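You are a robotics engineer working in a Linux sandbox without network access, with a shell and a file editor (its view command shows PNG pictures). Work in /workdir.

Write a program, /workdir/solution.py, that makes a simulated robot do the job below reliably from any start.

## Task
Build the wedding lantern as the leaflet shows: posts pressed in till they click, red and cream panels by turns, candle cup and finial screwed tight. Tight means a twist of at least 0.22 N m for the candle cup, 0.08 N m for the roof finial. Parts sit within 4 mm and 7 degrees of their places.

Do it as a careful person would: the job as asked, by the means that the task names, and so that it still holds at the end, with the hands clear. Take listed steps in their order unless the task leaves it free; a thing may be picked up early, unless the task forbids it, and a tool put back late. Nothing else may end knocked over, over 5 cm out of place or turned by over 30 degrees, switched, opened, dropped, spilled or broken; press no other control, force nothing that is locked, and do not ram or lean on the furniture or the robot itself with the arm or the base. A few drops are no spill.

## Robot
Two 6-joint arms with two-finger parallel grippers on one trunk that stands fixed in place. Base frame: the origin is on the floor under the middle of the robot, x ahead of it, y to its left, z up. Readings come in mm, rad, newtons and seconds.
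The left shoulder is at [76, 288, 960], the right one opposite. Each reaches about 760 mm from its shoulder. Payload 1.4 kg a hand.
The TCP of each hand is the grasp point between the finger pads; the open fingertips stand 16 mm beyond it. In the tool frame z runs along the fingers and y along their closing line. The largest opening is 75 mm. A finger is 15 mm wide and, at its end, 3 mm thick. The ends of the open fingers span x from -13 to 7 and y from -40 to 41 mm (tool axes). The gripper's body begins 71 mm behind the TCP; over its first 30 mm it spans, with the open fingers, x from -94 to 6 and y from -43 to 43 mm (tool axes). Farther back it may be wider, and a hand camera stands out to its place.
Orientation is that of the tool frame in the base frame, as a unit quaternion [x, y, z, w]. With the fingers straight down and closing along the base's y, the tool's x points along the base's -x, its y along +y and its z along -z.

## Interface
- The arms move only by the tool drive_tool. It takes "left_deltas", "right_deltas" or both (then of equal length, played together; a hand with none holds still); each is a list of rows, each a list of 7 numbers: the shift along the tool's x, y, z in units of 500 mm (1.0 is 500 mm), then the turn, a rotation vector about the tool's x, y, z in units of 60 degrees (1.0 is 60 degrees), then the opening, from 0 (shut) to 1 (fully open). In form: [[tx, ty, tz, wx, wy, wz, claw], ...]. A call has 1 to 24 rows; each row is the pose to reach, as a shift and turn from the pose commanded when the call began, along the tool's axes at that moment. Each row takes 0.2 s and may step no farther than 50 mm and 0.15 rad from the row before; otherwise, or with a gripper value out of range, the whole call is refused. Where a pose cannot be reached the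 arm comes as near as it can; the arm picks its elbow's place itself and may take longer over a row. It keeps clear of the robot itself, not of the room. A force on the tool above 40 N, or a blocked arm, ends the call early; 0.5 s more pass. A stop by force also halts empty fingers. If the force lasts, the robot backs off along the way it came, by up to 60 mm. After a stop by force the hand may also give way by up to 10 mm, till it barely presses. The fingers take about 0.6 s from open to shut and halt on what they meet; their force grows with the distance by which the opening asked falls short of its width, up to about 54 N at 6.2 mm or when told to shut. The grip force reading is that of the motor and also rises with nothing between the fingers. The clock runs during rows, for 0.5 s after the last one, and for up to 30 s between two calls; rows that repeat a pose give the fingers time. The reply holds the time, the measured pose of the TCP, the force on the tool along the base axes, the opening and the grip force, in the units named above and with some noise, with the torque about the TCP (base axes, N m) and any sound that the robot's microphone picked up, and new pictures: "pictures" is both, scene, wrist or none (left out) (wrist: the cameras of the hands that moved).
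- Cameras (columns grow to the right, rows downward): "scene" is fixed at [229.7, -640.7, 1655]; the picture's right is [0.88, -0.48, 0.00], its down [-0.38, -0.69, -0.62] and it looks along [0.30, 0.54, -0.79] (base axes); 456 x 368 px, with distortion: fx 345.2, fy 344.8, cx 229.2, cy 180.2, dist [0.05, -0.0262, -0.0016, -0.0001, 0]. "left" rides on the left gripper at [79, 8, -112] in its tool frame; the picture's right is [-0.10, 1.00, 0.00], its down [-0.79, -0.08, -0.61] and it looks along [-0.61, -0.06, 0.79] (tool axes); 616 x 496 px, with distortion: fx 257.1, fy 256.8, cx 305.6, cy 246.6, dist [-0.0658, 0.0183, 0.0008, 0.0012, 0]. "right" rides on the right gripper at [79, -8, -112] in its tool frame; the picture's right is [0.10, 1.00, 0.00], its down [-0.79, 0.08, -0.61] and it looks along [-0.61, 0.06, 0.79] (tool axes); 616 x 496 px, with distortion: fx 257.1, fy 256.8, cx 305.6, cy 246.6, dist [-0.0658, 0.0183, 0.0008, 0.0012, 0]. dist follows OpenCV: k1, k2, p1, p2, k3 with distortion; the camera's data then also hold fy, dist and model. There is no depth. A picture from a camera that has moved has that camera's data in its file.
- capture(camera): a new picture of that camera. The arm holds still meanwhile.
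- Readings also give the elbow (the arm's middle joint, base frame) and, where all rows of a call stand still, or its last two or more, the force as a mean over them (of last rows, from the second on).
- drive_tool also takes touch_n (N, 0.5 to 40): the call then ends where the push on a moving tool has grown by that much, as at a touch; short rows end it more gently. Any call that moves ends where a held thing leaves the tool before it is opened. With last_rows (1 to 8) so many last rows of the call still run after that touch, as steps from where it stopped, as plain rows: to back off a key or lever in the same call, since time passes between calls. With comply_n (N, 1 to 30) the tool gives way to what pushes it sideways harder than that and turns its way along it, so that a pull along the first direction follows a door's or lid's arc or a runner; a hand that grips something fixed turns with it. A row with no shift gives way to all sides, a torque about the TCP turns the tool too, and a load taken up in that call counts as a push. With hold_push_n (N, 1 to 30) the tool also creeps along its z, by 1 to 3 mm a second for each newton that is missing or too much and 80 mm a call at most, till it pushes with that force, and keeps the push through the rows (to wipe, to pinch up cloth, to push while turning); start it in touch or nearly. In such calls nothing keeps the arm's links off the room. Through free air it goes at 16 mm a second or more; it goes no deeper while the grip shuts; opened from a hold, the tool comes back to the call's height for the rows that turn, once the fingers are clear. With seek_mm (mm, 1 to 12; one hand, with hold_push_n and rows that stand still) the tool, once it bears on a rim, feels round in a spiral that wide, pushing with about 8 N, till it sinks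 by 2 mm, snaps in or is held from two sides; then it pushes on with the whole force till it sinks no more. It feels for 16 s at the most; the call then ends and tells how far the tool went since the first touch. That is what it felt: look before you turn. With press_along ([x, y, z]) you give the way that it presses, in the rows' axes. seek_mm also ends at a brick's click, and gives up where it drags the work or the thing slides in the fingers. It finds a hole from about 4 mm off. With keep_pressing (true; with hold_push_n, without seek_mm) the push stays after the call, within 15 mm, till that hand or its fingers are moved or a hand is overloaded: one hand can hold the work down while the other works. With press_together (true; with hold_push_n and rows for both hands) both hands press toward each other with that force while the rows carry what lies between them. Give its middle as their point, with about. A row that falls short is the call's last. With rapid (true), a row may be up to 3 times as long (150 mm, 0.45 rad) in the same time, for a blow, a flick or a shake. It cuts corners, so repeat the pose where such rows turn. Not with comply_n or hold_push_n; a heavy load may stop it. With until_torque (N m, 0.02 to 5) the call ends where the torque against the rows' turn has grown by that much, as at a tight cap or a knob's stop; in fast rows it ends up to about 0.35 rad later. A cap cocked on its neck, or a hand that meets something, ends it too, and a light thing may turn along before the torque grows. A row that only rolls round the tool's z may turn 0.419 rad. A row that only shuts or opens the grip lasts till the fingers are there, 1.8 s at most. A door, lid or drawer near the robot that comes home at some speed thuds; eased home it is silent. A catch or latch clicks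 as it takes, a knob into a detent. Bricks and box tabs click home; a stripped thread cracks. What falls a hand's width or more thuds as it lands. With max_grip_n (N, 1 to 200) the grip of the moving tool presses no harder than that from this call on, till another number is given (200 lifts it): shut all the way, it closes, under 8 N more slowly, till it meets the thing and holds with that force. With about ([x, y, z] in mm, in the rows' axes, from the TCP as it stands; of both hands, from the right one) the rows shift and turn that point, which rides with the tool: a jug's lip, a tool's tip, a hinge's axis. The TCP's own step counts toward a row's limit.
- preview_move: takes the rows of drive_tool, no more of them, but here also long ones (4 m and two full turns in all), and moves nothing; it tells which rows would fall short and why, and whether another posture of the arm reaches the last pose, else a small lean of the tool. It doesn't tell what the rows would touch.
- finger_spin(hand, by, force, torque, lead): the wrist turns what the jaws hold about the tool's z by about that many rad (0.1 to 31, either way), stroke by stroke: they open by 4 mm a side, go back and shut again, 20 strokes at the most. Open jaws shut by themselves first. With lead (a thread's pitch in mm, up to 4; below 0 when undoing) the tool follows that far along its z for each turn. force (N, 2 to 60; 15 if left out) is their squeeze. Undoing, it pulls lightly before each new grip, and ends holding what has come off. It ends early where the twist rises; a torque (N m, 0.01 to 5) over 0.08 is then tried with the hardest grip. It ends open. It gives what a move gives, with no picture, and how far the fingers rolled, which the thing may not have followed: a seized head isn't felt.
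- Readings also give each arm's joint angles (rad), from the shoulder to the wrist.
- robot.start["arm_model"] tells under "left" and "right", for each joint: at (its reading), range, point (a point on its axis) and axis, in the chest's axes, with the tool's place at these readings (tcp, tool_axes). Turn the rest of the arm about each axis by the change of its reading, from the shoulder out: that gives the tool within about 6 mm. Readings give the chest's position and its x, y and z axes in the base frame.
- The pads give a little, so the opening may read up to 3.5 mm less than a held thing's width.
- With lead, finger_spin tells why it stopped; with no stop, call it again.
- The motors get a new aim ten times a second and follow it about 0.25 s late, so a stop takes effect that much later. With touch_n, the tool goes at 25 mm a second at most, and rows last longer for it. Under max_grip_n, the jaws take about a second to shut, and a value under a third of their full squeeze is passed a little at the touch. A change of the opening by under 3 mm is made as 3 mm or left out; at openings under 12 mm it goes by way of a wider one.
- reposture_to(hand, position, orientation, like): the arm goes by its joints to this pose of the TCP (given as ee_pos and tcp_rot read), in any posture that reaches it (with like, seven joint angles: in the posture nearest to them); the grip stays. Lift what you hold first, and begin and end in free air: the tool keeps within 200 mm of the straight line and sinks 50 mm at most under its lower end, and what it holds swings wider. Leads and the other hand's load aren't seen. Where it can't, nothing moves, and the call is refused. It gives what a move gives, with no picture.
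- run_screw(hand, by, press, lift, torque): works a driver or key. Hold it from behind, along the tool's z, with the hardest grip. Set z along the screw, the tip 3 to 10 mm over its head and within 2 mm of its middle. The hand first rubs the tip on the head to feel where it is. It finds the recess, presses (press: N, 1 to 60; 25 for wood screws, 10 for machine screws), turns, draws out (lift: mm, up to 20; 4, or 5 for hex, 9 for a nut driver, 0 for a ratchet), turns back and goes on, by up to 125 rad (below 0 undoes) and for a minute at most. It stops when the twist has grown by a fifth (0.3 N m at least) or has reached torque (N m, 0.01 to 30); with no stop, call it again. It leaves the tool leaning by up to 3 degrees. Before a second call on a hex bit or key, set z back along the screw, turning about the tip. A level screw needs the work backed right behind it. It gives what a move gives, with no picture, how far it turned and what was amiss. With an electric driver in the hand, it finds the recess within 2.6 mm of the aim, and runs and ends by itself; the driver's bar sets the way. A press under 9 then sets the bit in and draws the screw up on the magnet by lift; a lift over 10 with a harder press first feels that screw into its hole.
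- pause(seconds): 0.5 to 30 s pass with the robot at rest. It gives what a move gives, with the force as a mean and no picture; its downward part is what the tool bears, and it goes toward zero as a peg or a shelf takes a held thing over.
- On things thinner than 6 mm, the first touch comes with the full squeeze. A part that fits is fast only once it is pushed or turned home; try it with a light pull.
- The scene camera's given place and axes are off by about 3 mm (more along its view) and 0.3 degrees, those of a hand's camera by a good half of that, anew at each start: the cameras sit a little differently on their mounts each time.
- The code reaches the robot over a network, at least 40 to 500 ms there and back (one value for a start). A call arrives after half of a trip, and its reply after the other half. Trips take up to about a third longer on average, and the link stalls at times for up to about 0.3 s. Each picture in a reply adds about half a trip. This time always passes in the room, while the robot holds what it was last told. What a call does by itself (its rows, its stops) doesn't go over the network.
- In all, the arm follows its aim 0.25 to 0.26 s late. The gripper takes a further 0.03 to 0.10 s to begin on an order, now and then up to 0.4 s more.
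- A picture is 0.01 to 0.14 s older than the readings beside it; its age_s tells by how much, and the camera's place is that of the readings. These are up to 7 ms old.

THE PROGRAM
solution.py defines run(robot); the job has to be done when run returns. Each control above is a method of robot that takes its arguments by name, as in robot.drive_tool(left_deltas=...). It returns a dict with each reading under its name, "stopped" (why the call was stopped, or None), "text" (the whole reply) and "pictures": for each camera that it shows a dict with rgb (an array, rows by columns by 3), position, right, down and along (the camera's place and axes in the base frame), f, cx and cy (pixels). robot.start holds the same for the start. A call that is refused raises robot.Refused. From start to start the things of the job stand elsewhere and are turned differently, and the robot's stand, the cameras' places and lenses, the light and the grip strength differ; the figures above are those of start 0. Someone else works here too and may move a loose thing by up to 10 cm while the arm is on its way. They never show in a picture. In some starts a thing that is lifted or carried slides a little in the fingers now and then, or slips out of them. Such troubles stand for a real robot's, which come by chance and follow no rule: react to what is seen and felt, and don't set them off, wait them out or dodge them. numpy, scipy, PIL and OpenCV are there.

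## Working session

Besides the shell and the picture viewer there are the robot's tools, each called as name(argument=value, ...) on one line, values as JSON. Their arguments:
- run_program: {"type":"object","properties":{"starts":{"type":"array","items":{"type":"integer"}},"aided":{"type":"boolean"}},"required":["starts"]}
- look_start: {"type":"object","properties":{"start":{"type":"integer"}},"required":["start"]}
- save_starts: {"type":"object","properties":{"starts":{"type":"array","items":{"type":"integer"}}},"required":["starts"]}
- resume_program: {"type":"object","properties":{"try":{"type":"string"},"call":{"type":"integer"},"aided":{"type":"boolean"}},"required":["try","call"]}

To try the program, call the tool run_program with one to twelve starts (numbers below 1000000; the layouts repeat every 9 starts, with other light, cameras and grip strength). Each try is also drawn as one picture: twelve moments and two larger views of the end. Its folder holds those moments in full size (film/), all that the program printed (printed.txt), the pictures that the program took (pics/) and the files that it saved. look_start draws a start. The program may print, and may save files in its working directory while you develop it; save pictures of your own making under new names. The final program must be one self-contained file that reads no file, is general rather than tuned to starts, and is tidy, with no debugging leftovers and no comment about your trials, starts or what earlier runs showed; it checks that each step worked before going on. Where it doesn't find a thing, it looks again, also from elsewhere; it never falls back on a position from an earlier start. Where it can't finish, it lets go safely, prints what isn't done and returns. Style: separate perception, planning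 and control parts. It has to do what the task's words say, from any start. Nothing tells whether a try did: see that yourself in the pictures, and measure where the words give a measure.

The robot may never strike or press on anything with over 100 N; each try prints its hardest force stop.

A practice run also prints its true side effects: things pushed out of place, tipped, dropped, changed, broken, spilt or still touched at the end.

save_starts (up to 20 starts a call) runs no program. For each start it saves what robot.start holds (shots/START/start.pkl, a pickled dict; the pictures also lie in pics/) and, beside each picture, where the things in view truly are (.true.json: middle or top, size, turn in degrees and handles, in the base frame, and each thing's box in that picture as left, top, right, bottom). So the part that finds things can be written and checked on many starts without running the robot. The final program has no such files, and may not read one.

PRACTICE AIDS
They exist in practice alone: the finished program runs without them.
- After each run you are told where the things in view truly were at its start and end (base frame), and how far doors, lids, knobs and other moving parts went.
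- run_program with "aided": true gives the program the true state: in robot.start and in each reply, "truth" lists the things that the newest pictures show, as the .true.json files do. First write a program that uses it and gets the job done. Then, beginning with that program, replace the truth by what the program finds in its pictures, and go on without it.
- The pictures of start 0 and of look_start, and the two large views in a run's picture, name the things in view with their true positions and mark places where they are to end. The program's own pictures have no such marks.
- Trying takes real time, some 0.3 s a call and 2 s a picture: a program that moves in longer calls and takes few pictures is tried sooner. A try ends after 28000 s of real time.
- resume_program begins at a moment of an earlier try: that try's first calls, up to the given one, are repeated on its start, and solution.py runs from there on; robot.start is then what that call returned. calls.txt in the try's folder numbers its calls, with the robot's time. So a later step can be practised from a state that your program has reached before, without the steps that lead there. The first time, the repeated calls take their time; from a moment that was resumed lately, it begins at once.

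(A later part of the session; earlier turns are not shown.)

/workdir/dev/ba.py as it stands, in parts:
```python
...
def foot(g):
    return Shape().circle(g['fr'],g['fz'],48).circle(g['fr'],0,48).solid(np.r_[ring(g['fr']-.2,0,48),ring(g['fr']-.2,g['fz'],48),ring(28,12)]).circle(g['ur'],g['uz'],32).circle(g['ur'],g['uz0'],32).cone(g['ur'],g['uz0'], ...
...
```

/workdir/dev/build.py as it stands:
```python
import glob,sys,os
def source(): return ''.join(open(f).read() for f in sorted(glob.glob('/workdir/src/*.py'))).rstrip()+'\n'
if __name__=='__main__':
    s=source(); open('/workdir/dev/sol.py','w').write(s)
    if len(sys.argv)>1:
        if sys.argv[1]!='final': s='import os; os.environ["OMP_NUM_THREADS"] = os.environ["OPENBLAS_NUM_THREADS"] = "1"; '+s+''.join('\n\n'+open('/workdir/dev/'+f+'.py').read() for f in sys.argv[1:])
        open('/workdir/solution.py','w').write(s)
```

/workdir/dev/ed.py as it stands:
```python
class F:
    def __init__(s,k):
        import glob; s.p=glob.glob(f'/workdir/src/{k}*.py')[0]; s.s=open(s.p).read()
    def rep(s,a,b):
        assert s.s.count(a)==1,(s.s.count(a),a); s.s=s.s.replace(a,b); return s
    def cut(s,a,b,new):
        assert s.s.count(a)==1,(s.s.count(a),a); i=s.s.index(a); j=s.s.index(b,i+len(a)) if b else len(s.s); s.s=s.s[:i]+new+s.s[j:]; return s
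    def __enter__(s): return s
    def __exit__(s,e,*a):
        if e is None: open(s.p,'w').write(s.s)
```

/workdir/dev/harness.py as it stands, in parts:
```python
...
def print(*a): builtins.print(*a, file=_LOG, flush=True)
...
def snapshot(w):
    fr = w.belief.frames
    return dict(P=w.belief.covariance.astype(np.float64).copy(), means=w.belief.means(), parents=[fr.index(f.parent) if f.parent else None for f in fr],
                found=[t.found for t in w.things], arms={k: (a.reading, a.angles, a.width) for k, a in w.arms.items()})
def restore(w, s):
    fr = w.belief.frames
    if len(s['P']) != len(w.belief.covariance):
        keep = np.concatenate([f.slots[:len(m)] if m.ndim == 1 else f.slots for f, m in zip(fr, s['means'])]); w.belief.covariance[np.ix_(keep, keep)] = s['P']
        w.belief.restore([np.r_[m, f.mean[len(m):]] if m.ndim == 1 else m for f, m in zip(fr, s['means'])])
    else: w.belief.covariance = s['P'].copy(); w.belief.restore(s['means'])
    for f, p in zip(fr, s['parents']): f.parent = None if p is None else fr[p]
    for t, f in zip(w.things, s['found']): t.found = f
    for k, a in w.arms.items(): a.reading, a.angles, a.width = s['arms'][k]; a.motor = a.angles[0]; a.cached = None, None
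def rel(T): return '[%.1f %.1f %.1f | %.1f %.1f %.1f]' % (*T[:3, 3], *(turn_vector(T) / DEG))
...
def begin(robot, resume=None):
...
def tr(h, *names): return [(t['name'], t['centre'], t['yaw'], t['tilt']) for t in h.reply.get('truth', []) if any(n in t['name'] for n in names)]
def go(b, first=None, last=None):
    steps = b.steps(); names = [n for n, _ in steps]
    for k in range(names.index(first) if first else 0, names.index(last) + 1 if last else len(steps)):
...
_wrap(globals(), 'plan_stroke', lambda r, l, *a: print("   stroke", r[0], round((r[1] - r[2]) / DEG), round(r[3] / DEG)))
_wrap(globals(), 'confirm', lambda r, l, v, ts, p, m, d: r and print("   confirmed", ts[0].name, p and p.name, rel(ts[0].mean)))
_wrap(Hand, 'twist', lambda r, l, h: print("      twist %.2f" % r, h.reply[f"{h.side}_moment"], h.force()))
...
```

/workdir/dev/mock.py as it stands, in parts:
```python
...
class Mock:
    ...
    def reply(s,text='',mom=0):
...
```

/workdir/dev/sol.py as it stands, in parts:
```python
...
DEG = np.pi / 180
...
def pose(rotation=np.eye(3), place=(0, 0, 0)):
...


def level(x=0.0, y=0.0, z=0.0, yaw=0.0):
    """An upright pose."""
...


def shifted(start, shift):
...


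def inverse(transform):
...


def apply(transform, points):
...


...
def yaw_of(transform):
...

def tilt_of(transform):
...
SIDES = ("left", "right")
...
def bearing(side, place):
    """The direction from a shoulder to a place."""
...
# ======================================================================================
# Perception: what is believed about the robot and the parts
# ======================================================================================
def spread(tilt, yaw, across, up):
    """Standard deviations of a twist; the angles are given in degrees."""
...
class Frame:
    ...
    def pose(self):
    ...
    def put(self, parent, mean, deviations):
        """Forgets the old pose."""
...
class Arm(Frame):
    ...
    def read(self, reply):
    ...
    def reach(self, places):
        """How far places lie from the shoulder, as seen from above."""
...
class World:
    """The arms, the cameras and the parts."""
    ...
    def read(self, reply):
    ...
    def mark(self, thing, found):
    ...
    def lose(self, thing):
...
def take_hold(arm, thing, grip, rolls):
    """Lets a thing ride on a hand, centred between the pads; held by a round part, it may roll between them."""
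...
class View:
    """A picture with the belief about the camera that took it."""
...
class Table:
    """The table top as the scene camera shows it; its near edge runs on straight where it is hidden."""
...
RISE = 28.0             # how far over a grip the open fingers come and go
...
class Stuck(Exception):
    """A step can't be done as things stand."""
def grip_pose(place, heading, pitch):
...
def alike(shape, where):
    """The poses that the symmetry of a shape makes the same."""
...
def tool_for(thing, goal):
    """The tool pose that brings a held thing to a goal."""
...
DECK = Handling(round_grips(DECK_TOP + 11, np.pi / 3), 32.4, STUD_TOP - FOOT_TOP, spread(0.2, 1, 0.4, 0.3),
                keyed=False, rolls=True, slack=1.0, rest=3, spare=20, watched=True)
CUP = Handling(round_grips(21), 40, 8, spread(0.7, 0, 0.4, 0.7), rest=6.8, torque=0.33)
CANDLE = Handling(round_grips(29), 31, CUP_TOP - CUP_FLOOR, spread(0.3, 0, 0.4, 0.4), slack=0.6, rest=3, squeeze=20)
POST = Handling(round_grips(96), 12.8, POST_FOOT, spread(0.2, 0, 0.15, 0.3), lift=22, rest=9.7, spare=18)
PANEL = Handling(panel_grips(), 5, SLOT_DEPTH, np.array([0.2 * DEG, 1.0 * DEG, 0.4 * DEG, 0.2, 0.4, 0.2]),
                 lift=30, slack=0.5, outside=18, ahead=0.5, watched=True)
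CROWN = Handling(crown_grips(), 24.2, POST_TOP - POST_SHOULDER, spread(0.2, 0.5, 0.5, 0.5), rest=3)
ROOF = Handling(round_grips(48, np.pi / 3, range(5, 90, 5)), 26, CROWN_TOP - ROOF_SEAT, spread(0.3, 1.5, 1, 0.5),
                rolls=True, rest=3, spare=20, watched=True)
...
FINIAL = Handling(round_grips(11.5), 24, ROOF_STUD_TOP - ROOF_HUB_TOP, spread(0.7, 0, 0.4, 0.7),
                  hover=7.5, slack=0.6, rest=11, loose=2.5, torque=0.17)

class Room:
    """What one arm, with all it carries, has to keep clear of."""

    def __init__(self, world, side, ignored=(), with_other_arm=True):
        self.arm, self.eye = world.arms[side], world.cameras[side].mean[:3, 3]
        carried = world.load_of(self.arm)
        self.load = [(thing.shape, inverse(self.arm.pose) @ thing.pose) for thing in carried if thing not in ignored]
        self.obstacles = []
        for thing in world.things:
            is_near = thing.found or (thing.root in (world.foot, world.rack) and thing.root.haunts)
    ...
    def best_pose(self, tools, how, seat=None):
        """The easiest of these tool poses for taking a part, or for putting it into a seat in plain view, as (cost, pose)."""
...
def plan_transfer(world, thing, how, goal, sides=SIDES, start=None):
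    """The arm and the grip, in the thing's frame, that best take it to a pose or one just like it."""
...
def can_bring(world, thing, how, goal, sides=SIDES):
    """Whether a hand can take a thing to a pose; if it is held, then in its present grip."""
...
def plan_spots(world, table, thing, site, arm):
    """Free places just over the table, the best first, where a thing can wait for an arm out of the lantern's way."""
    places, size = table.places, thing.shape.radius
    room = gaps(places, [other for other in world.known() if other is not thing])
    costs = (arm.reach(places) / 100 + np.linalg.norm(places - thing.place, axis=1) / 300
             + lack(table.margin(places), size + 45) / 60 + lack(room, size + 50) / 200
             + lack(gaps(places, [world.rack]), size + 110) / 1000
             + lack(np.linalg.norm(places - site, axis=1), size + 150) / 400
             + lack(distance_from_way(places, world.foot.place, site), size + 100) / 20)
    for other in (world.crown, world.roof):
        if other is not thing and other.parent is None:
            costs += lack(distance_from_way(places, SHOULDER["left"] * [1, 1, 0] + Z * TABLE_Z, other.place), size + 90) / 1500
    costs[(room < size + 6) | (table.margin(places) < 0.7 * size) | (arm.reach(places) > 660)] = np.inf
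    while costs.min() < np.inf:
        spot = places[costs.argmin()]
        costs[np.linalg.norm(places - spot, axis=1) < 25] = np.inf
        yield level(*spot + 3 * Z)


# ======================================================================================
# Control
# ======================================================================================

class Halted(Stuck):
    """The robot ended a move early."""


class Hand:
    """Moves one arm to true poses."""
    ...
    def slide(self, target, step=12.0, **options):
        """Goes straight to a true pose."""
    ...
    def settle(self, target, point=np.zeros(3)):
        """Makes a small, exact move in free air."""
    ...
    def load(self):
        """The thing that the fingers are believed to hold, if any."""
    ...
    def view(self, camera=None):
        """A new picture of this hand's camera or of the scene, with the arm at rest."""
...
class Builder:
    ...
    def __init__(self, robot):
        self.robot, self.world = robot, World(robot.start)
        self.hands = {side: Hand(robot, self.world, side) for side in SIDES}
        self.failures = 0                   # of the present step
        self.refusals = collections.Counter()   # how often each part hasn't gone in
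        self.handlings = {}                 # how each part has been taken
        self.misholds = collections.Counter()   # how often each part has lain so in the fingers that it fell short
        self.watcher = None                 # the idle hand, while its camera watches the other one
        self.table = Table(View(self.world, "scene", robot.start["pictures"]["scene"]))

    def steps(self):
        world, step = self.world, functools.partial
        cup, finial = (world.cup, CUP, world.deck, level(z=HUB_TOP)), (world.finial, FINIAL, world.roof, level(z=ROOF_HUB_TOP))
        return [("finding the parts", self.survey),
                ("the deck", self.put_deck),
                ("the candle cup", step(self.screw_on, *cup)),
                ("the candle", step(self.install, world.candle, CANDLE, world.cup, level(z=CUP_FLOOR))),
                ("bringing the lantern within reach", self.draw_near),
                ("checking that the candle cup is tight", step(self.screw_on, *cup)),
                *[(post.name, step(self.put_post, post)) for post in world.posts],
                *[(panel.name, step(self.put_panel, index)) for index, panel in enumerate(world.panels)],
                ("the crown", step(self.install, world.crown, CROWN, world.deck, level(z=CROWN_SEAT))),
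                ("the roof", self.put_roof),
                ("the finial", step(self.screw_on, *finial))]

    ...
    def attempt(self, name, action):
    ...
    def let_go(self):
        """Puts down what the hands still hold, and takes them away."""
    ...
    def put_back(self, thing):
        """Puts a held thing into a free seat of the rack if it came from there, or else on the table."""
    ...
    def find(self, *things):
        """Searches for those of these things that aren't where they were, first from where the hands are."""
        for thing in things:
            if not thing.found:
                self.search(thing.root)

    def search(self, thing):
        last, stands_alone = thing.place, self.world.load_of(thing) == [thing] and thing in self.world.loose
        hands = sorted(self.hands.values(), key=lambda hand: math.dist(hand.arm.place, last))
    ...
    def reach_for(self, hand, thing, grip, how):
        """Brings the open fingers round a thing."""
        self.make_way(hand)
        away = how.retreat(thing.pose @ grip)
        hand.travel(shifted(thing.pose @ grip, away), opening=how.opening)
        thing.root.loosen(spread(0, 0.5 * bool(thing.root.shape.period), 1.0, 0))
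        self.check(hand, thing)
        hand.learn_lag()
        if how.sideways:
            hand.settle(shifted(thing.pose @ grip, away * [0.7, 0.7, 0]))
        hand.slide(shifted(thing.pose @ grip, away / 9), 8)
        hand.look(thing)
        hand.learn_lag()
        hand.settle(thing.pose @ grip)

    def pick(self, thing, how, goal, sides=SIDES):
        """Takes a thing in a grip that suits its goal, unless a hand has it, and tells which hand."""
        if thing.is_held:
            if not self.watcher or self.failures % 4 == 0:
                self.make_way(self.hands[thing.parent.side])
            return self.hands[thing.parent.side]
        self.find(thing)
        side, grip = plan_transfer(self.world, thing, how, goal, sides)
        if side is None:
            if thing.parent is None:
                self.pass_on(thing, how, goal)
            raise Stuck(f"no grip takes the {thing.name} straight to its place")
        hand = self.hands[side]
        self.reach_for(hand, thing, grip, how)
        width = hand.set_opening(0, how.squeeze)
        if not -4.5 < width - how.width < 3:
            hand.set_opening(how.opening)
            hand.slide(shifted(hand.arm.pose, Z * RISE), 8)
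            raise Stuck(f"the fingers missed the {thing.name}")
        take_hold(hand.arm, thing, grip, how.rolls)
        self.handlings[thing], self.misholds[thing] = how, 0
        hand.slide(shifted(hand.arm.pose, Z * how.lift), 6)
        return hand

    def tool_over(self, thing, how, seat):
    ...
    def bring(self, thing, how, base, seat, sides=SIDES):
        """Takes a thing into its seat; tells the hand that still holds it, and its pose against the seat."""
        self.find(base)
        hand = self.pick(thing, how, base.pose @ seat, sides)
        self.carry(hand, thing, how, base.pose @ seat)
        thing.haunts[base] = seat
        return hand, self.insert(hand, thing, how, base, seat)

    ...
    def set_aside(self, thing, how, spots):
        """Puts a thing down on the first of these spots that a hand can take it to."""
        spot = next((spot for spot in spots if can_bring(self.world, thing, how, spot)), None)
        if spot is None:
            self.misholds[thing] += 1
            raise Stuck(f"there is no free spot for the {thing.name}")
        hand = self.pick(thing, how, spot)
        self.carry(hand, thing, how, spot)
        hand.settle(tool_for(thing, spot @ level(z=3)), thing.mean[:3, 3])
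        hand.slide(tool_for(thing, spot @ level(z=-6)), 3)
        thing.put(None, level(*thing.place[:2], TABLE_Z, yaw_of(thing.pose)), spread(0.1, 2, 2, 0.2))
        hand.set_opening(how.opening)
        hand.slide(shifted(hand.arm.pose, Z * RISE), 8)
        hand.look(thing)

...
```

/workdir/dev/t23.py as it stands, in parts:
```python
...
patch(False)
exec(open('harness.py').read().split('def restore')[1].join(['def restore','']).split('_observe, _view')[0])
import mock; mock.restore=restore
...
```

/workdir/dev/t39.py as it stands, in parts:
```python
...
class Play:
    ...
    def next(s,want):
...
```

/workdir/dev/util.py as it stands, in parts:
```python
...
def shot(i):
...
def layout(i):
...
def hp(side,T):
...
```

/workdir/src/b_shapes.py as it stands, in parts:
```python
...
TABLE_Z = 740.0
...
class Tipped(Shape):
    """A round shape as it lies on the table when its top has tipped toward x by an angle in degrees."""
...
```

```bash
cd /workdir/dev; cp -r ../src ../src_bak10; python3 - <<'EOF'
from ed import F
with F('e') as f:
    f.rep('''class Room:
''','''def righting(shape, how):
    """How a part that has tipped over is held, so that it can be turned about the line between the pads."""
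    place = apply(shape.lie, Z * 0.8 * how.height)
    headings = (0, np.pi) if shape.period else (0,)
    grips = [(abs(pitch) / 100, [turned @ grip_pose(place, heading, pitch * DEG) for turned in alike(shape, np.eye(4))])
             for heading in headings for pitch in range(-45, 66, 5)]
    return dataclasses.replace(how, grips=grips, depth=20, lift=30)


class Room:
''')
    f.rep('''        yield level(*spot + 3 * Z)
''','''        yield level(*spot + 3 * Z)


def plan_righting(world, table, thing):
    """Poses just over the table in which a tipped thing would rest more upright, the most upright first."""
    arm = min(world.arms.values(), key=lambda arm: arm.reach(thing.place))
    spots = list(itertools.islice(plan_spots(world, table, thing, world.foot.place, arm), 4))
    for posture in thing.postures[:thing.postures.index(thing.shape)]:
        for yaw, spot in itertools.product((180, 135, 225, 90, 270, 45, 315, 0), spots):
            yield spot @ level(yaw=bearing(arm.side, spot[:3, 3]) + yaw * DEG) @ posture.lie @ inverse(thing.shape.lie)
''')
with F('g') as f:
    f.rep('''        self.robot, self.world = robot, World(robot.start)
        self.hands = {side: Hand(robot, self.world, side) for side in SIDES}
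''','''        self.robot = robot
        world = self.world = World(robot.start)
        self.hands = {side: Hand(robot, world, side) for side in SIDES}
        self.table = Table(View(world, "scene", robot.start["pictures"]["scene"]))
        self.handlings = {world.deck: DECK, world.cup: CUP, world.candle: CANDLE, world.crown: CROWN, world.roof: ROOF,
                          world.finial: FINIAL, **dict.fromkeys(world.posts, POST), **dict.fromkeys(world.panels, PANEL)}
''')
    f.rep('''        self.handlings = {}                 # how each part has been taken
''','')
    f.rep('''        self.table = Table(View(self.world, "scene", robot.start["pictures"]["scene"]))

    def steps''','''
    def steps''')
    f.rep('''        """Searches for those of these things that aren't where they were, first from where the hands are."""
        for thing in things:
            if not thing.found:
                self.search(thing.root)

    def search(self, thing):
''','''        """Searches for those of these things that aren't where they were, and sets up those that have tipped over."""
        for thing in things:
            if not thing.found:
                self.search(thing.root)
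            if thing.is_tipped:
                self.set_aside(thing, righting(thing.shape, self.handlings[thing]), plan_righting(self.world, self.table, thing))
                raise Stuck(f"the {thing.name} had tipped over")

    def search(self, thing):
        """Looks for a thing, first from where the nearest hand is."""
''')
    f.rep('''        self.find(thing)
        side, grip = plan_transfer(self.world, thing, how, goal, sides)
''','''        side, grip = plan_transfer(self.world, thing, how, goal, sides)
''')
    f.rep('''            hand.slide(shifted(hand.arm.pose, Z * RISE), 8)
            raise Stuck(f"the fingers missed the {thing.name}")
        take_hold(hand.arm, thing, grip, how.rolls)
        self.handlings[thing], self.misholds[thing] = how, 0
''','''            hand.slide(shifted(hand.arm.pose, Z * RISE), 8)
            if thing.parent is None:
                self.world.lose(thing)
            raise Stuck(f"the fingers missed the {thing.name}")
        take_hold(hand.arm, thing, grip, how.rolls)
        self.misholds[thing] = 0
''')
    f.rep('''        self.find(base)
        hand = self.pick(''','''        hand = self.pick(''')
    f.rep('''        """Brings the open fingers round a thing."""
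''','''        """Brings the open fingers round a thing."""
        if hand.load():
            self.put_back(hand.load())
''')
    f.rep('''        hand.settle(tool_for(thing, spot @ level(z=3)), thing.mean[:3, 3])
        hand.slide(tool_for(thing, spot @ level(z=-6)), 3)
        thing.put(None, level(*thing.place[:2], TABLE_Z, yaw_of(thing.pose)), spread(0.1, 2, 2, 0.2))
''','''        hand.settle(tool_for(thing, shifted(spot, 3 * Z)), thing.mean[:3, 3])
        hand.slide(tool_for(thing, shifted(spot, -6 * Z)), 3)
        thing.put(None, level(*thing.place[:2], TABLE_Z, yaw_of(thing.pose)), spread(0.1, 2, 2, 0.2))
        self.world.mark(thing, not thing.is_tipped)
''')
s=open('harness.py').read()
s=s.replace("found=[t.found for t in w.things],","found=[t.found for t in w.things], shapes=[t.postures.index(t.shape) for t in w.things],")
s=s.replace("    for k, a in w.arms.items(): a.reading,","    for t, k in zip(w.things, s.get('shapes', [0] * 30)): t.shape = t.postures[k]\n    for k, a in w.arms.items(): a.reading,")
s=s.replace('''print("   confirmed", ts[0].name,''','''print("   confirmed", ts[0].name, ts[0].postures.index(ts[0].shape),''')
open('harness.py','w').write(s)
EOF
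python3 build.py; cat mock.py
```

```text
"""planning-only dry run: the belief is the truth"""
import os; os.environ['OMP_NUM_THREADS']=os.environ['OPENBLAS_NUM_THREADS']='1'
from util import *
import sys,traceback,builtins
class Refused(Exception): pass
class Mock:
    Refused=Refused
    def __init__(s,start):
        s.start=start; s.t=0; s.n=0; s.pics=0; s.tool={k:pose(Rotation.from_quat(start[k+'_tcp_rot']).as_matrix(),start[k+'_ee_pos']) for k in SIDES}; s.width={k:75. for k in SIDES}; s.least=9; s.minel=9
    def note(s,k,q): s.minel=min(s.minel,q[2]/DEG)
    def reply(s,text='',mom=0):
        s.n+=1; r=dict(stopped=None,text=text+'snap',time_s=s.t,pictures={})
        for k in SIDES:
            q=joint_angles(k,s.tool[k]); r.update({k+'_ee_pos':s.tool[k][:3,3],k+'_tcp_rot':Rotation.from_matrix(s.tool[k][:3,:3]).as_quat(),k+'_width':s.width[k],k+'_joint angles':np.insert(q,2,0),k+'_moment':[0,0,mom],k+'_wrist_force':[0,0,0]})
        return r
    def reposture_to(s,**a): s.t+=1; return s.reply()
    def drive_tool(s,pictures=None,**a):
        mom=0; w=s.b.world
        for k in SIDES:
            rows=a.get(k+'_deltas')
            if not rows: continue
            T0=s.tool[k]; s.t+=.2*len(rows)+.8
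            for row in rows:
                T=T0@pose(turn(np.array(row[3:6])*60*DEG),np.array(row[:3])*500); m=joint_margin(joint_angles(k,T)); s.least=min(s.least,m)
                if m<-.03: return s.reply('out of reach')
                s.note(k,joint_angles(k,T)); arm=w.arms[k]; pad=apply(arm.bodies(joint_angles(k,T))[0][1],PAD)
                hows={w.deck:DECK,w.cup:CUP,w.candle:CANDLE,w.crown:CROWN,w.roof:ROOF,w.finial:FINIAL,**{p:POST for p in w.posts},**{p:PANEL for p in w.panels}}
                near=min(hows,key=lambda t:abs(np.linalg.norm(apply(inverse(t.pose),pad)-Z*hows[t].height)-52*(t is w.crown))) if row[6]==0 else None
                if near and s.width[k]<=hows[near].width and hows[near].torque and isinstance(near.parent,Thing):
                    seat=HUB_TOP if near is w.cup else ROOF_HUB_TOP; near.mean=near.mean.copy()
                    near.mean[2,3]+=turn_vector(T@inverse(s.tool[k]))[2]/2/np.pi*1.25
                    if near.mean[2,3]<=seat: near.mean[2,3]=seat; mom=1.5
                new=hows[near].width-1 if near else row[6]*75
                if abs(new-s.width[k])>3: s.t+=.7
                s.width[k]=new; s.tool[k]=T
        return s.reply(mom=mom)
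class V:
    def __init__(s,h): s.world=h.world; s.name=h.side; s.camera=h.world.cameras[h.side]
def view(h,*a): h.drive([h.aim]); h.robot.pics+=1; return V(h)
def patch(verbose):
    sol.Hand.view=view; sol.rel=rel
    sol.observe=lambda v,first=(),skipped=():{t:True for t in v.world.known()}
    sol.track=lambda v,ts:{t:True for t in ts}
    sol.follow_slip=lambda *a:True; sol.follow_lean=lambda *a:0.
    sol.detect=lambda *a,**k:True
    sol.print=(lambda *a:print(*a)) if verbose else (lambda *a:None if str(a[0]).startswith(' ') and 'stroke' not in a[0] else print('    !',*a))
    def off(self,hand,thing,base,seat):
        o=inverse(base.pose@seat)@thing.pose
        if thing.name in('candle cup','finial'): o[2,3]=5
        return o
    sol.Builder.offset_in_contact=off
    if os.path.exists('mock_more.py'): exec(open('mock_more.py').read(),globals())
def make(i,cp=None):
    if cp:
        c=pickle.load(open('/workdir/runs/%s.pkl'%cp,'rb')); r=Mock(c['start']); b=r.b=Builder(r); restore(b.world,c['snap'])
        for k,h in b.hands.items(): r.tool[k]=h.aim=h.arm.reading; h.opening=c['hands'][k][2]; r.width[k]=h.arm.width
        return b
    rg=np.random.default_rng(i); s,tr=shot(i%18); r=Mock(s); b=r.b=Builder(r); w=b.world; L=layout(i%18)
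    sh=rg.normal(size=2)*4
    for t,u in zip(w.loose,L.loose): t.put(None,shifted(u.pose,[*sh,0]),np.zeros(6))
    for t in w.things: t.found=True
    w.belief.frames[0].mean=pose(turn(np.array([0,-.7,0])*DEG+rg.normal(size=3)*.3*DEG),np.r_[14+sh[0],sh[1],-1]+rg.normal(size=3)*[3,3,2])
    for a in w.arms.values(): a.mean[:6]=np.clip(rg.normal(size=6),-2,2)*np.array([1.2,1,1,3,2,2.5])*DEG; a.mean[7:10]=np.array([.4,0,.8])*DEG
    return b
def play(b,first=None,trace=False):
    steps=b.steps(); names=[n for n,_ in steps]; t0=time.process_time(); out=[]
    for n,a in steps[names.index(first) if first else 0:]:
        t=b.robot.t
        if trace:
            try: a()
            except Stuck: traceback.print_exc(); return
        elif not b.attempt(n,a): print('  FAILED',n); break
        out.append("%.0f/%.0f"%(b.robot.t-t,b.robot.minel)); b.robot.minel=99
    else: b.let_go()
    print('  t %.0f calls %d pics %d cpu %.0f least %.2f'%(b.robot.t,b.robot.n,b.robot.pics,time.process_time()-t0,b.robot.least),' '.join(out),flush=True)
if __name__=='__main__':
    patch(False)
    for i in map(int,sys.argv[1:]): print(i); play(make(i))
```

```bash
cd /workdir/dev; cat > t47.py <<'EOF'
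import os; os.environ['OMP_NUM_THREADS']='1'
from util import *
import sys
for i in map(int,sys.argv[1:]):
    rg=np.random.default_rng(i)
    for name,how,k in (('cup',CUP,3),('cup',CUP,2),('cup',CUP,1),('candle',CANDLE,1),('finial',FINIAL,1)):
        w=layout(i%18); s,_=shot(i%18); table=Table(View(w,'scene',s['pictures']['scene'])); t=getattr(w,name); t.shape=t.postures[k]; y=rg.uniform(-180,180); t.mean=level(*t.place,y*DEG); t0=time.time()
        h=righting(t.shape,how); r=None
        for n,g in enumerate(plan_righting(w,table,t)):
            side,grip=plan_transfer(w,t,h,g)
            if side: r=n,side,hp(side,t.pose@grip),'tilt %.0f'%(tilt_of(g@t.shape.lie)/DEG), hp(side,g@grip); break
        print(i,name,k,'yaw %.0f'%y,r,'%.0fs'%(time.time()-t0),flush=True)
EOF
(python3 t47.py 0 1 2 > /tmp/a & python3 t47.py 3 4 5 > /tmp/b; wait; cat /tmp/a /tmp/b)
```

```text
0 cup 3 yaw 49 (68, 'right', 'h+111 p-45', 'tilt 88', 'h-106 p-105') 27s
0 cup 2 yaw -83 (28, 'right', 'h+60 p40', 'tilt 0', 'h+107 p-48') 2s
0 cup 1 yaw -165 (3, 'left', 'h+47 p50', 'tilt 0', 'h+0 p-8') 0s
0 candle 1 yaw -174 None 1s
0 finial 1 yaw 113 None 1s
1 cup 3 yaw 4 (76, 'right', 'h+107 p-45', 'tilt 88', 'h-157 p-130') 26s
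1 cup 2 yaw 162 (4, 'right', 'h+125 p-45', 'tilt 0', 'h+67 p43') 0s
1 cup 1 yaw -128 (4, 'right', 'h+16 p30', 'tilt 0', 'h-113 p-28') 0s
1 candle 1 yaw 162 None 1s
1 finial 1 yaw -68 None 1s
2 cup 3 yaw -86 (80, 'left', 'h+3 p45', 'tilt 88', 'h-93 p126') 27s
2 cup 2 yaw -73 (44, 'left', 'h-34 p5', 'tilt 57', 'h+90 p36') 2s
2 cup 1 yaw 113 (12, 'left', 'h-29 p30', 'tilt 0', 'h-90 p-28') 0s
2 candle 1 yaw -147 (16, 'left', 'h-120 p-40', 'tilt 0', 'h-91 p50') 0s
2 finial 1 yaw 36 None 1s
3 cup 3 yaw -149 (80, 'right', 'h+45 p45', 'tilt 88', 'h+87 p-60') 41s
3 cup 2 yaw -95 (16, 'right', 'h+50 p50', 'tilt 0', 'h+89 p-38') 1s
3 cup 1 yaw 108 (8, 'right', 'h-109 p25', 'tilt 0', 'h+44 p-32') 1s
3 candle 1 yaw 30 None 2s
3 finial 1 yaw -146 (17, 'right', 'h+20 p45', 'tilt 0', 'h+89 p-45') 1s
4 cup 3 yaw 160 (77, 'right', 'h+13 p45', 'tilt 88', 'h-95 p-74') 29s
4 cup 2 yaw 4 (32, 'left', 'h+41 p5', 'tilt 57', 'h-104 p36') 2s
4 cup 1 yaw 171 (0, 'left', 'h+29 p45', 'tilt 0', 'h+76 p-12') 0s
4 candle 1 yaw -151 (12, 'right', 'h-1 p45', 'tilt 0', 'h-89 p-45') 0s
4 finial 1 yaw 39 None 1s
5 cup 3 yaw 110 (77, 'right', 'h+110 p-45', 'tilt 88', 'h+89 p51') 27s
5 cup 2 yaw 111 (32, 'left', 'h-32 p50', 'tilt 57', 'h+70 p20') 2s
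5 cup 1 yaw 6 None 2s
5 candle 1 yaw -77 None 1s
5 finial 1 yaw -161 None 1s
```

```bash
cd /workdir/dev; python3 - <<'EOF'
from ed import F
with F('e') as f:
    f.cut('def plan_righting',None,'''def plan_righting(world, table, thing):
    """Poses just over the table from which a tipped thing sinks to rest more upright, then such that only turn it."""
    shape, arm = thing.shape, min(world.arms.values(), key=lambda arm: arm.reach(thing.place))
    spots = list(itertools.islice(plan_spots(world, table, thing, world.foot.place, arm), 4))
    raised = Tipped(shape.upright, max(tilt_of(shape.lie) / DEG - 77, 0))
    for posture, yaw, spot in itertools.product((raised, shape), (180, 135, 225, 90, 270, 45, 315, 0), spots):
        yield spot @ level(yaw=bearing(arm.side, spot[:3, 3]) + yaw * DEG) @ posture.lie @ inverse(shape.lie)


''')
EOF
python3 build.py; cat > t47.py <<'EOF'
import os; os.environ['OMP_NUM_THREADS']='1'
from util import *
import sys
for i in map(int,sys.argv[1:]):
    rg=np.random.default_rng(i)
    for name,how,k in (('cup',CUP,3),('cup',CUP,2),('cup',CUP,1),('candle',CANDLE,1),('finial',FINIAL,1)):
        w=layout(i%18); s,_=shot(i%18); table=Table(View(w,'scene',s['pictures']['scene'])); t=getattr(w,name); t.shape=t.postures[k]; y=rg.uniform(-180,180); t.mean=level(*t.place,y*DEG); t0=time.time(); out=[]
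        for _ in range(5):
            h=righting(t.shape,how); r=None
            for n,g in enumerate(plan_righting(w,table,t)):
                side,grip=plan_transfer(w,t,h,g)
                if side: r='%d %s %s>%s t%.0f'%(n,side[0],hp(side,t.pose@grip), hp(side,g@grip),tilt_of(g@t.shape.lie)/DEG); break
            out.append(r)
            if not r: break
            U=g@t.shape.lie; tl=tilt_of(U)/DEG
            if tl<20: break
            if name=='cup' and tl>95: t.shape=t.postures[1]
            t.mean=level(*U[:2,3],740,np.arctan2(U[1,2],U[0,2]))
        print(i,name,k,'yaw %.0f'%y,out,'%.0fs'%(time.time()-t0),flush=True)
EOF
(python3 t47.py 0 1 2 6 > /tmp/a & python3 t47.py 3 4 5 7 > /tmp/b; wait; cat /tmp/a /tmp/b)
```

```text
0 cup 3 yaw 49 ['0 r h+2 p45>h+106 p121 t103', '0 r h+108 p-45>h+108 p13 t0'] 1s
0 cup 2 yaw -83 ['4 r h+60 p45>h-117 p-32 t11'] 0s
0 cup 1 yaw -165 ['3 l h+47 p50>h+0 p-8 t0'] 0s
0 candle 1 yaw -174 [None] 3s
0 finial 1 yaw 113 [None] 3s
1 cup 3 yaw 4 ['4 r h+108 p-40>h-124 p-108 t103', '12 l h-44 p40>h-90 p-17 t0'] 4s
1 cup 2 yaw 162 ['4 r h-55 p45>h-113 p-32 t11'] 0s
1 cup 1 yaw -128 ['4 r h+16 p30>h-113 p-28 t0'] 0s
1 candle 1 yaw 162 ['40 r h-48 p45>h+45 p45 t90', None] 4s
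1 finial 1 yaw -68 [None] 3s
2 cup 3 yaw -86 ['12 l h+3 p40>h+106 p104 t103', '12 l h+91 p-20>h+91 p38 t0'] 5s
2 cup 2 yaw -73 ['44 l h-34 p5>h+90 p5 t88', '12 l h-89 p40>h-89 p-37 t11'] 3s
2 cup 1 yaw 113 ['12 l h-29 p30>h-90 p-28 t0'] 0s
2 candle 1 yaw -147 ['12 l h+60 p45>h-89 p-32 t13'] 0s
2 finial 1 yaw 36 ['53 r h+10 p35>h+46 p35 t90', None] 6s
6 cup 3 yaw 14 ['1 r h-3 p45>h+113 p120 t103', '1 r h+108 p-45>h+108 p13 t0'] 2s
6 cup 2 yaw -56 ['44 l h-24 p15>h+90 p15 t88', '12 l h+91 p-35>h+91 p42 t11'] 4s
6 cup 1 yaw -47 ['33 r h+96 p0>h-73 p0 t58', '1 r h+108 p-45>h+108 p13 t0'] 3s
6 candle 1 yaw -45 ['52 r h-69 p45>h+46 p45 t90', '52 r h+48 p35>h+46 p35 t90', None] 8s
6 finial 1 yaw 175 ['36 r h-19 p40>h-45 p40 t90', None] 5s
3 cup 3 yaw -149 ['6 r h+45 p45>h-29 p-35 t103', '0 r h-44 p40>h+0 p-17 t0'] 5s
3 cup 2 yaw -95 ['1 r h+50 p50>h-0 p-27 t11'] 0s
3 cup 1 yaw 108 ['8 r h-109 p25>h+44 p-32 t0'] 1s
3 candle 1 yaw 30 ['44 r h-2 p10>h+91 p10 t90', '8 r h-86 p45>h+44 p-32 t13'] 4s
3 finial 1 yaw -146 ['8 r h+20 p45>h+44 p-32 t13'] 0s
4 cup 3 yaw 160 ['0 l h-4 p45>h+72 p-33 t103', '0 r h-0 p45>h-76 p-12 t0'] 1s
4 cup 2 yaw 4 ['32 l h+41 p10>h-103 p10 t88', '4 r h+0 p45>h-121 p-32 t11'] 2s
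4 cup 1 yaw 171 ['0 l h+29 p45>h+76 p-12 t0'] 0s
4 candle 1 yaw -151 ['12 r h-1 p30>h-89 p-47 t13'] 0s
4 finial 1 yaw 39 ['44 r h+15 p0>h+91 p0 t90', '32 r h-86 p0>h+0 p0 t90', '12 r h+0 p35>h-89 p-42 t13'] 6s
5 cup 3 yaw 110 ['8 l h-2 p45>h+121 p-34 t103', '12 r h+44 p35>h-90 p-22 t0'] 5s
5 cup 2 yaw 111 ['8 l h-32 p45>h+114 p-32 t11'] 0s
5 cup 1 yaw 6 ['40 l h+44 p35>h-66 p35 t58', '12 r h+45 p35>h-90 p-22 t0'] 3s
5 candle 1 yaw -77 ['52 r h-103 p30>h+46 p30 t90', '52 r h+48 p30>h+46 p30 t90', None] 9s
5 finial 1 yaw -161 ['38 r h+2 p25>h-45 p25 t90', '36 r h-44 p30>h-45 p30 t90', '36 r h-44 p35>h-45 p35 t90', '36 r h-44 p35>h-45 p35 t90', '37 r h-44 p30>h-45 p30 t90'] 9s
7 cup 3 yaw 45 ['4 r h+105 p-35>h-171 p-85 t103', '12 l h-44 p40>h-90 p-17 t0'] 4s
7 cup 2 yaw 143 ['4 r h+103 p-40>h+61 p37 t11'] 0s
7 cup 1 yaw 99 ['12 l h-48 p40>h-90 p-17 t0'] 1s
7 candle 1 yaw -99 ['12 r h+48 p30>h-89 p-47 t13'] 0s
7 finial 1 yaw -72 ['32 r h+78 p10>h-0 p10 t90', '12 r h-0 p35>h-89 p-42 t13'] 3s
```

```bash
cd /workdir/dev; cat > t48.py <<'EOF'
import os; os.environ['OMP_NUM_THREADS']='1'
from util import *
w=layout(0)
for t in w.things: t.found=False
for name,how in (('finial',FINIAL),('candle',CANDLE)):
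  t=getattr(w,name); t.shape=t.postures[1]; h=righting(t.shape,how); room=Room(w,'right',[t],False)
  for out in (380,480,580):
    P=np.array([60+out,-300,740+apply(t.shape.lie,Z*9)[2]]); print(name,out)
    for hd in (0,30,45,60,90,120):
        print('  h%4d'%hd,[p for p in range(-60,70,5) if room.best_pose([grip_pose(P,hd*DEG,p*DEG)],h)[1] is not None][::1][0:1],[p for p in range(-60,70,5) if room.best_pose([grip_pose(P,hd*DEG,p*DEG)],h)[1] is not None][-1:],end='')
    print()
EOF
python3 t48.py
```

```text
finial 380
  h   0 [-25] [45]  h  30 [-25] [45]  h  45 [-35] [45]  h  60 [-40] [45]  h  90 [-45] [45]  h 120 [-45] [0]
finial 480
  h   0 [0] [45]  h  30 [-5] [45]  h  45 [-5] [45]  h  60 [-15] [45]  h  90 [-45] [45]  h 120 [-45] [0]
finial 580
  h   0 [20] [45]  h  30 [25] [45]  h  45 [25] [45]  h  60 [30] [45]  h  90 [] []  h 120 [-45] [-15]
candle 380
  h   0 [-25] [45]  h  30 [-25] [45]  h  45 [-30] [45]  h  60 [-40] [45]  h  90 [-45] [45]  h 120 [-45] [0]
candle 480
  h   0 [0] [45]  h  30 [-5] [45]  h  45 [-5] [45]  h  60 [-10] [45]  h  90 [-45] [45]  h 120 [-45] [0]
candle 580
  h   0 [20] [45]  h  30 [25] [45]  h  45 [25] [45]  h  60 [30] [45]  h  90 [] []  h 120 [-45] [-15]
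```

```bash
cd /workdir/dev; python3 - <<'EOF'
from ed import F
with F('e') as f:
    f.rep("world.foot.place, arm), 4))","world.foot.place, arm), 20))")
    f.rep("for posture, yaw, spot in itertools.product((raised, shape), (180, 135, 225, 90, 270, 45, 315, 0), spots):","for posture, spot, yaw in itertools.product((raised, shape), spots, (180, 135, 225, 90, 270)):")
EOF
python3 build.py; (python3 t47.py 0 1 2 6 > /tmp/a & python3 t47.py 3 4 5 7 > /tmp/b; wait; cat /tmp/a /tmp/b | grep -v 'cup 1\|cup 2')
```

```text
0 cup 3 yaw 49 ['0 r h+2 p45>h+106 p121 t103', '0 r h+108 p-45>h+108 p13 t0'] 1s
0 candle 1 yaw -174 ['121 r h-26 p45>h-45 p45 t90', None] 7s
0 finial 1 yaw 113 ['186 r h-85 p35>h-45 p35 t90', '176 r h-44 p40>h-45 p40 t90', '101 r h-44 p45>h-45 p45 t90', None] 15s
1 cup 3 yaw 4 ['1 r h+108 p-40>h-124 p-108 t103', '3 l h-44 p40>h-90 p-17 t0'] 3s
1 candle 1 yaw 162 ['102 r h-48 p45>h+45 p45 t90', None] 7s
1 finial 1 yaw -68 [None] 5s
2 cup 3 yaw -86 ['3 l h+3 p40>h+106 p104 t103', '3 l h+91 p-20>h+91 p38 t0'] 3s
2 candle 1 yaw -147 ['3 l h+60 p45>h-89 p-32 t13'] 0s
2 finial 1 yaw 36 [None] 6s
6 cup 3 yaw 14 ['1 r h-3 p45>h+69 p120 t103', '3 l h-44 p40>h-90 p-17 t0'] 3s
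6 candle 1 yaw -45 [None] 5s
6 finial 1 yaw 175 ['101 r h-19 p40>h-45 p40 t90', None] 7s
3 cup 3 yaw -149 ['2 r h+45 p45>h+60 p-35 t103', '0 r h+44 p40>h+0 p-17 t0'] 4s
3 candle 1 yaw 30 ['103 r h-2 p10>h+91 p10 t90', '2 r h-86 p45>h+44 p-32 t13'] 5s
3 finial 1 yaw -146 ['2 r h+20 p45>h+44 p-32 t13'] 0s
4 cup 3 yaw 160 ['0 l h-4 p45>h+72 p-33 t103', '0 r h-0 p45>h-76 p-12 t0'] 1s
4 candle 1 yaw -151 ['3 r h-1 p30>h-89 p-47 t13'] 0s
4 finial 1 yaw 39 ['103 r h+15 p0>h+91 p0 t90', '100 r h-86 p0>h+0 p0 t90', '3 r h+0 p35>h-89 p-42 t13'] 6s
5 cup 3 yaw 110 ['2 l h-2 p45>h+121 p-34 t103', '3 r h+44 p35>h-90 p-22 t0'] 3s
5 candle 1 yaw -77 [None] 7s
5 finial 1 yaw -161 ['107 r h+2 p25>h+45 p25 t90', '102 r h+44 p40>h+45 p40 t90', '102 r h+44 p40>h+45 p40 t90', '101 r h+44 p35>h-45 p35 t90', '102 r h-44 p35>h+45 p35 t90'] 9s
7 cup 3 yaw 45 ['1 r h+105 p-35>h-171 p-85 t103', '3 l h-44 p40>h-90 p-17 t0'] 4s
7 candle 1 yaw -99 ['3 r h+48 p30>h-89 p-47 t13'] 0s
7 finial 1 yaw -72 ['100 r h+78 p10>h-0 p10 t90', '3 r h-0 p35>h-89 p-42 t13'] 4s
```

```bash
cd /workdir/dev; python3 - <<'EOF'
from ed import F
with F('e') as f:
    f.rep("world.foot.place, arm), 20))","world.foot.place, arm), 12))")
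    f.rep("for posture, spot, yaw in itertools.product((raised, shape), spots, (180, 135, 225, 90, 270)):","for posture, yaw, spot in itertools.product((raised, shape), (180, 140, -140, 100, -100, 80, -80, 60, -60), spots):")
EOF
python3 build.py; sed -i "s/(('cup',CUP,3),('cup',CUP,2),('cup',CUP,1),/(('cup',CUP,3),('cup',CUP,2),/" t47.py; (python3 t47.py 0 1 2 6 > /tmp/a & python3 t47.py 3 4 5 7 8 > /tmp/b; wait; cat /tmp/a /tmp/b | cut -c1-150 | grep -v "t0'\]\|t1[13]'\]"; cat /tmp/a /tmp/b | wc -l)
```

```text
0 candle 1 yaw -165 ['121 r h-17 p45>h-40 p45 t90', None] 8s
0 finial 1 yaw -174 ['121 r h-12 p45>h-40 p45 t90', None] 9s
1 finial 1 yaw 162 [None] 7s
6 candle 1 yaw -47 ['192 r h+109 p-40>h-119 p-40 t90', '192 r h-117 p-40>h-119 p-40 t90', '192 r h-117 p-35>h-119 p-35 t90', '192 r h-117 p-35>h-119 p
6 finial 1 yaw -45 ['192 r h-61 p45>h+61 p45 t90', '192 r h+63 p45>h+61 p45 t90', '192 r h+63 p45>h+61 p45 t90', '192 r h+63 p45>h+61 p45 t90', '192 r
5 candle 1 yaw 6 ['192 r h-20 p45>h+61 p45 t90', '192 r h+63 p45>h+61 p45 t90', '192 r h+63 p45>h+61 p45 t90', '192 r h+63 p45>h+61 p45 t90', '192 r h
5 finial 1 yaw -77 ['192 r h-96 p35>h+61 p35 t90', '192 r h+63 p45>h+61 p45 t90', '192 r h+63 p45>h+61 p45 t90', '192 r h+63 p45>h+61 p45 t90', '192 r
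8 candle 1 yaw -65 [None] 4s
8 finial 1 yaw 104 [None] 8s
36
```

```bash
cd /workdir/dev; python3 - <<'EOF'
from ed import F
with F('e') as f:
    f.rep("    raised = Tipped(shape.upright, max(tilt_of(shape.lie) / DEG - 77, 0))\n","    postures = [Tipped(shape.upright, max(tilt_of(shape.lie) / DEG - raised, 0)) for raised in (77, 62, 0)]\n")
    f.rep("itertools.product((raised, shape), (180","itertools.product(postures, (180")
EOF
python3 build.py; sed -i "s/if tl<20/if tl<30/" t47.py; (python3 t47.py 0 1 2 6 > /tmp/a & python3 t47.py 3 4 5 7 8 > /tmp/b; wait; cat /tmp/a /tmp/b | cut -c1-150 | grep -v "t0'\]\|t1[13]'\]"; cat /tmp/a /tmp/b | wc -l)
```

```text
0 candle 1 yaw -165 ['229 r h-17 p45>h-40 p45 t90', None] 12s
0 finial 1 yaw -174 ['229 r h-12 p45>h-40 p45 t90', None] 14s
1 finial 1 yaw 162 [None] 10s
6 candle 1 yaw -47 ['193 r h-70 p-10>h+61 p52 t28'] 5s
6 finial 1 yaw -45 ['300 r h-61 p45>h+61 p45 t90', '300 r h+63 p45>h+61 p45 t90', '300 r h+63 p45>h+61 p45 t90', '300 r h+63 p45>h+61 p45 t90', '300 r
5 candle 1 yaw 6 ['192 r h-19 p-10>h+61 p52 t28'] 6s
5 finial 1 yaw -77 ['300 r h-96 p35>h+61 p35 t90', '300 r h+63 p45>h+61 p45 t90', '300 r h+63 p45>h+61 p45 t90', '300 r h+63 p45>h+61 p45 t90', '300 r
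7 candle 1 yaw 99 ['168 r h+66 p-10>h+81 p52 t28'] 5s
8 candle 1 yaw -65 [None] 6s
8 finial 1 yaw 104 [None] 11s
36
```

```bash
cd /workdir/dev; cat > t48.py <<'EOF'
import os; os.environ['OMP_NUM_THREADS']='1'
from util import *
for i in (0,6,8):
    w=layout(i); s,_=shot(i); table=Table(View(w,'scene',s['pictures']['scene'])); t=w.finial; t.shape=t.postures[1]
    print(i,[(x.name,x.place[:2].round().tolist()) for x in w.loose])
    for a in w.arms.values():
        S=list(plan_spots(w,table,t,w.foot.place,a)); print('  ',len(S),[(int(p[0,3]),int(p[1,3]),int(a.reach(p[:3,3]))) for p in S[:12]])
EOF
python3 t48.py
```

```text
0 [('rack', [504.0, -360.0]), ('foot', [599.0, -68.0]), ('deck', [533.0, 154.0]), ('roof', [696.0, 180.0]), ('crown', [661.0, 361.0]), ('candle cup', [493.0, 36.0]), ('candle', [460.0, -56.0]), ('finial', [506.0, -158.0])]
   112 [(500, 285, 427), (525, 290, 452), (575, 275, 502), (555, 290, 482), (510, 310, 437), (450, -130, 571), (705, 480, 657), (650, 485, 605), (535, 390, 470), (635, 70, 607), (485, 265, 413), (515, 370, 447)]
   180 [(690, -225, 621), (690, -250, 619), (690, -275, 617), (690, -300, 617), (690, -325, 617), (700, -200, 634), (690, -350, 619), (690, -375, 621), (715, -230, 645), (715, -255, 643), (715, -280, 642), (715, -305, 642)]
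6 [('rack', [470.0, -371.0]), ('foot', [603.0, -55.0]), ('deck', [530.0, 160.0]), ('roof', [714.0, 213.0]), ('crown', [551.0, 350.0]), ('candle cup', [491.0, 22.0]), ('candle', [463.0, -132.0]), ('finial', [550.0, -177.0])]
   100 [(645, 100, 605), (690, 365, 620), (665, 430, 606), (685, 410, 621), (460, -55, 525), (700, 390, 633), (690, 435, 631), (665, 85, 629), (720, 375, 651), (710, 415, 647), (675, 345, 603), (715, 440, 657)]
   217 [(670, -300, 597), (675, -275, 602), (665, -325, 592), (680, -250, 609), (660, -350, 589), (685, -225, 616), (655, -375, 586), (655, -400, 590), (690, -200, 625), (650, -425, 590), (690, -315, 617), (695, -290, 622)]
8 [('rack', [521.0, -295.0]), ('foot', [583.0, 10.0]), ('deck', [491.0, 201.0]), ('roof', [742.0, 285.0]), ('crown', [529.0, 404.0]), ('candle cup', [476.0, 74.0]), ('candle', [461.0, -7.0]), ('finial', [560.0, -101.0])]
   189 [(440, 510, 422), (440, 535, 435), (625, 175, 565), (465, 520, 449), (440, 560, 449), (465, 545, 462), (490, 535, 478), (645, 160, 588), (625, 200, 560), (485, 560, 487), (510, 550, 503), (680, 145, 626)]
   198 [(710, -215, 642), (710, -240, 639), (710, -190, 646), (710, -265, 637), (715, -165, 656), (440, -545, 441), (705, -290, 632), (710, -140, 656), (705, -315, 632), (705, -340, 633), (465, -545, 462), (705, -115, 658)]
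```

```bash
cd /workdir/dev; python3 - <<'EOF'
from ed import F
with F('e') as f:
    f.cut('def plan_righting',None,'''def plan_righting(world, table, thing, how):
    """Poses just over the table from which a tipped thing sinks to rest more upright, then such that lead to those."""
    spots = [level(*thing.place[:2], TABLE_Z + 3)]
    for arm in world.arms.values():
        spots += itertools.islice(plan_spots(world, table, thing, world.foot.place, arm), 2)

    def raised(angle):
        lie = Tipped(thing.shape.upright, max(tilt_of(thing.shape.lie) / DEG - angle, 0)).lie
        return [spot @ level(yaw=yaw * DEG) @ lie @ inverse(thing.shape.lie) for spot in spots for yaw in range(0, 360, 20)]

    goals = raised(77) + raised(62)
    yield from goals
    for start in raised(0):
        if can_bring(world, thing, how, start) and any(plan_transfer(world, thing, how, goal, start=start)[0] for goal in goals):
            yield start


''')
with F('g') as f:
    f.rep('''                self.set_aside(thing, righting(thing.shape, self.handlings[thing]), plan_righting(self.world, self.table, thing))
''','''                how = righting(thing.shape, self.handlings[thing])
                self.set_aside(thing, how, plan_righting(self.world, self.table, thing, how))
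''')
EOF
python3 build.py; sed -i "s/plan_righting(w,table,t)/plan_righting(w,table,t,h)/" t47.py; (timeout 550 python3 t47.py 0 1 2 6 > /tmp/a & timeout 550 python3 t47.py 3 4 5 7 8 > /tmp/b; wait; cat /tmp/a /tmp/b | cut -c1-150 | grep -v "t0'\] .s\|t1[13]'\] .s"; cat /tmp/a /tmp/b | wc -l)
```

```text
0 cup 3 yaw 49 ['0 l h-109 p-30>h-151 p-107 t103', '180 r h-39 p25>h+1 p25 t58', '0 l h+73 p-10>h+34 p48 t0'] 49s
0 finial 1 yaw -174 ['103 r h-12 p45>h+62 p-17 t28'] 6s
1 cup 3 yaw 4 ['0 r h+108 p-30>h+133 p-100 t103', '180 r h-37 p15>h+3 p15 t58', '0 l h+77 p-10>h+37 p48 t0'] 41s
1 finial 1 yaw 162 ['180 r h-43 p0>h-64 p0 t90', '22 l h+3 p40>h-120 p-37 t13'] 20s
6 cup 3 yaw 14 ['0 l h-103 p-30>h-139 p-103 t103', '180 r h-38 p20>h+2 p20 t58', '0 l h+75 p-10>h+35 p48 t0'] 54s
6 cup 2 yaw -56 ['180 l h-24 p25>h+73 p25 t88', '91 l h-106 p15>h-125 p-47 t26'] 51s
6 candle 1 yaw -47 ['90 r h-70 p-10>h-23 p52 t28'] 4s
6 finial 1 yaw -45 ['180 r h-60 p10>h+87 p10 t90', '15 r h+88 p-30>h-73 p47 t13'] 30s
3 cup 3 yaw -149 ['0 r h+104 p-30>h-68 p50 t103', '180 r h-37 p10>h+3 p10 t58', '0 l h+79 p-10>h+39 p48 t0'] 52s
3 finial 1 yaw 30 ['180 r h+16 p0>h+47 p0 t90', '90 r h+48 p-15>h-13 p47 t28'] 73s
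4 cup 3 yaw 160 ['0 r h+102 p-30>h-41 p48 t103', '180 r h-38 p10>h+2 p10 t58', '0 l h+79 p-10>h+40 p48 t0'] 51s
4 cup 2 yaw 4 ['180 r h-33 p15>h+3 p15 t88', '1 l h-102 p30>h-121 p-47 t11'] 42s
5 cup 3 yaw 110 ['0 r h-109 p-30>h+149 p-107 t103', '180 r h-30 p15>h+50 p15 t58', '0 l h+119 p-30>h+40 p28 t0'] 69s
5 candle 1 yaw 6 ['90 r h-19 p-10>h-25 p52 t28'] 5s
5 finial 1 yaw -77 ['180 r h-96 p25>h-18 p25 t90', '90 r h-18 p-15>h-18 p47 t28'] 21s
7 cup 3 yaw 45 ['0 r h+105 p-30>h+88 p-83 t103', '180 l h+35 p5>h+54 p5 t58', '0 l h+55 p-10>h+36 p48 t0'] 38s
8 cup 3 yaw -62 ['0 l h+86 p-25>h-173 p-90 t103', '180 l h+29 p0>h+49 p0 t58', '0 l h+50 p-10>h+31 p48 t0'] 34s
8 candle 1 yaw -65 ['90 r h-102 p-10>h-37 p52 t28'] 5s
8 finial 1 yaw 104 [None] 19s
36
```

```bash
cd /workdir/dev; cat > w.py <<'EOF'
def script(robot):
    b = begin(robot); w = b.world; b.ATTEMPTS = 7
    go(b, None, 'finding the parts')
    def tell(t):
        h = max(b.hands.values(), key=lambda h: h.reply['time_s']); h.view('scene'); print('   TRUTH', tr(h, {'candle cup': 'cup', 'candle': 'battery', 'finial': 'finial'}[t.name]), 'believed', t.found, t.postures.index(t.shape), rel(t.pose), '#%d' % REC.n)
    def over(t, tilt):
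        if not t.found: b.search(t)
        how = righting(t.shape, b.handlings[t])
        spots = [level(*t.place[:2], TABLE_Z + 3)] + [next(plan_spots(w, b.table, t, w.foot.place, a)) for a in w.arms.values()]
        rng = np.random.default_rng(int(t.place[0] * 100))
        b.set_aside(t, how, (s @ level(yaw=y * DEG) @ Tipped(t.postures[0], tilt).lie @ inverse(t.shape.lie) for s in spots for y in rng.permutation(np.arange(0, 360, 20))))
        w.lose(t); tell(t)
    for t in (w.cup, w.candle, w.finial):
        print('STEP over', t.name); b.attempt('over', lambda: over(t, 64))
        if t is w.cup: print('STEP more'); b.attempt('over', lambda: over(t, 150))
        print('STEP right', t.name); b.attempt('right', lambda: (tell(t), b.find(t))); tell(t)
    b.let_go()
EOF
python3 build.py harness w; OMP_NUM_THREADS=1 python3 mock2.py 3
```

```text
3  t 1425 calls 788 pics 206 cpu 38 least 0.10 20/9 44/58 252/55 39/60 65/55 19/63 34/60 35/48 36/48 39/52 38/50 40/51 53/32 53/57 57/47 51/72 59/39 61/55 52/60 45/60 328/51
```

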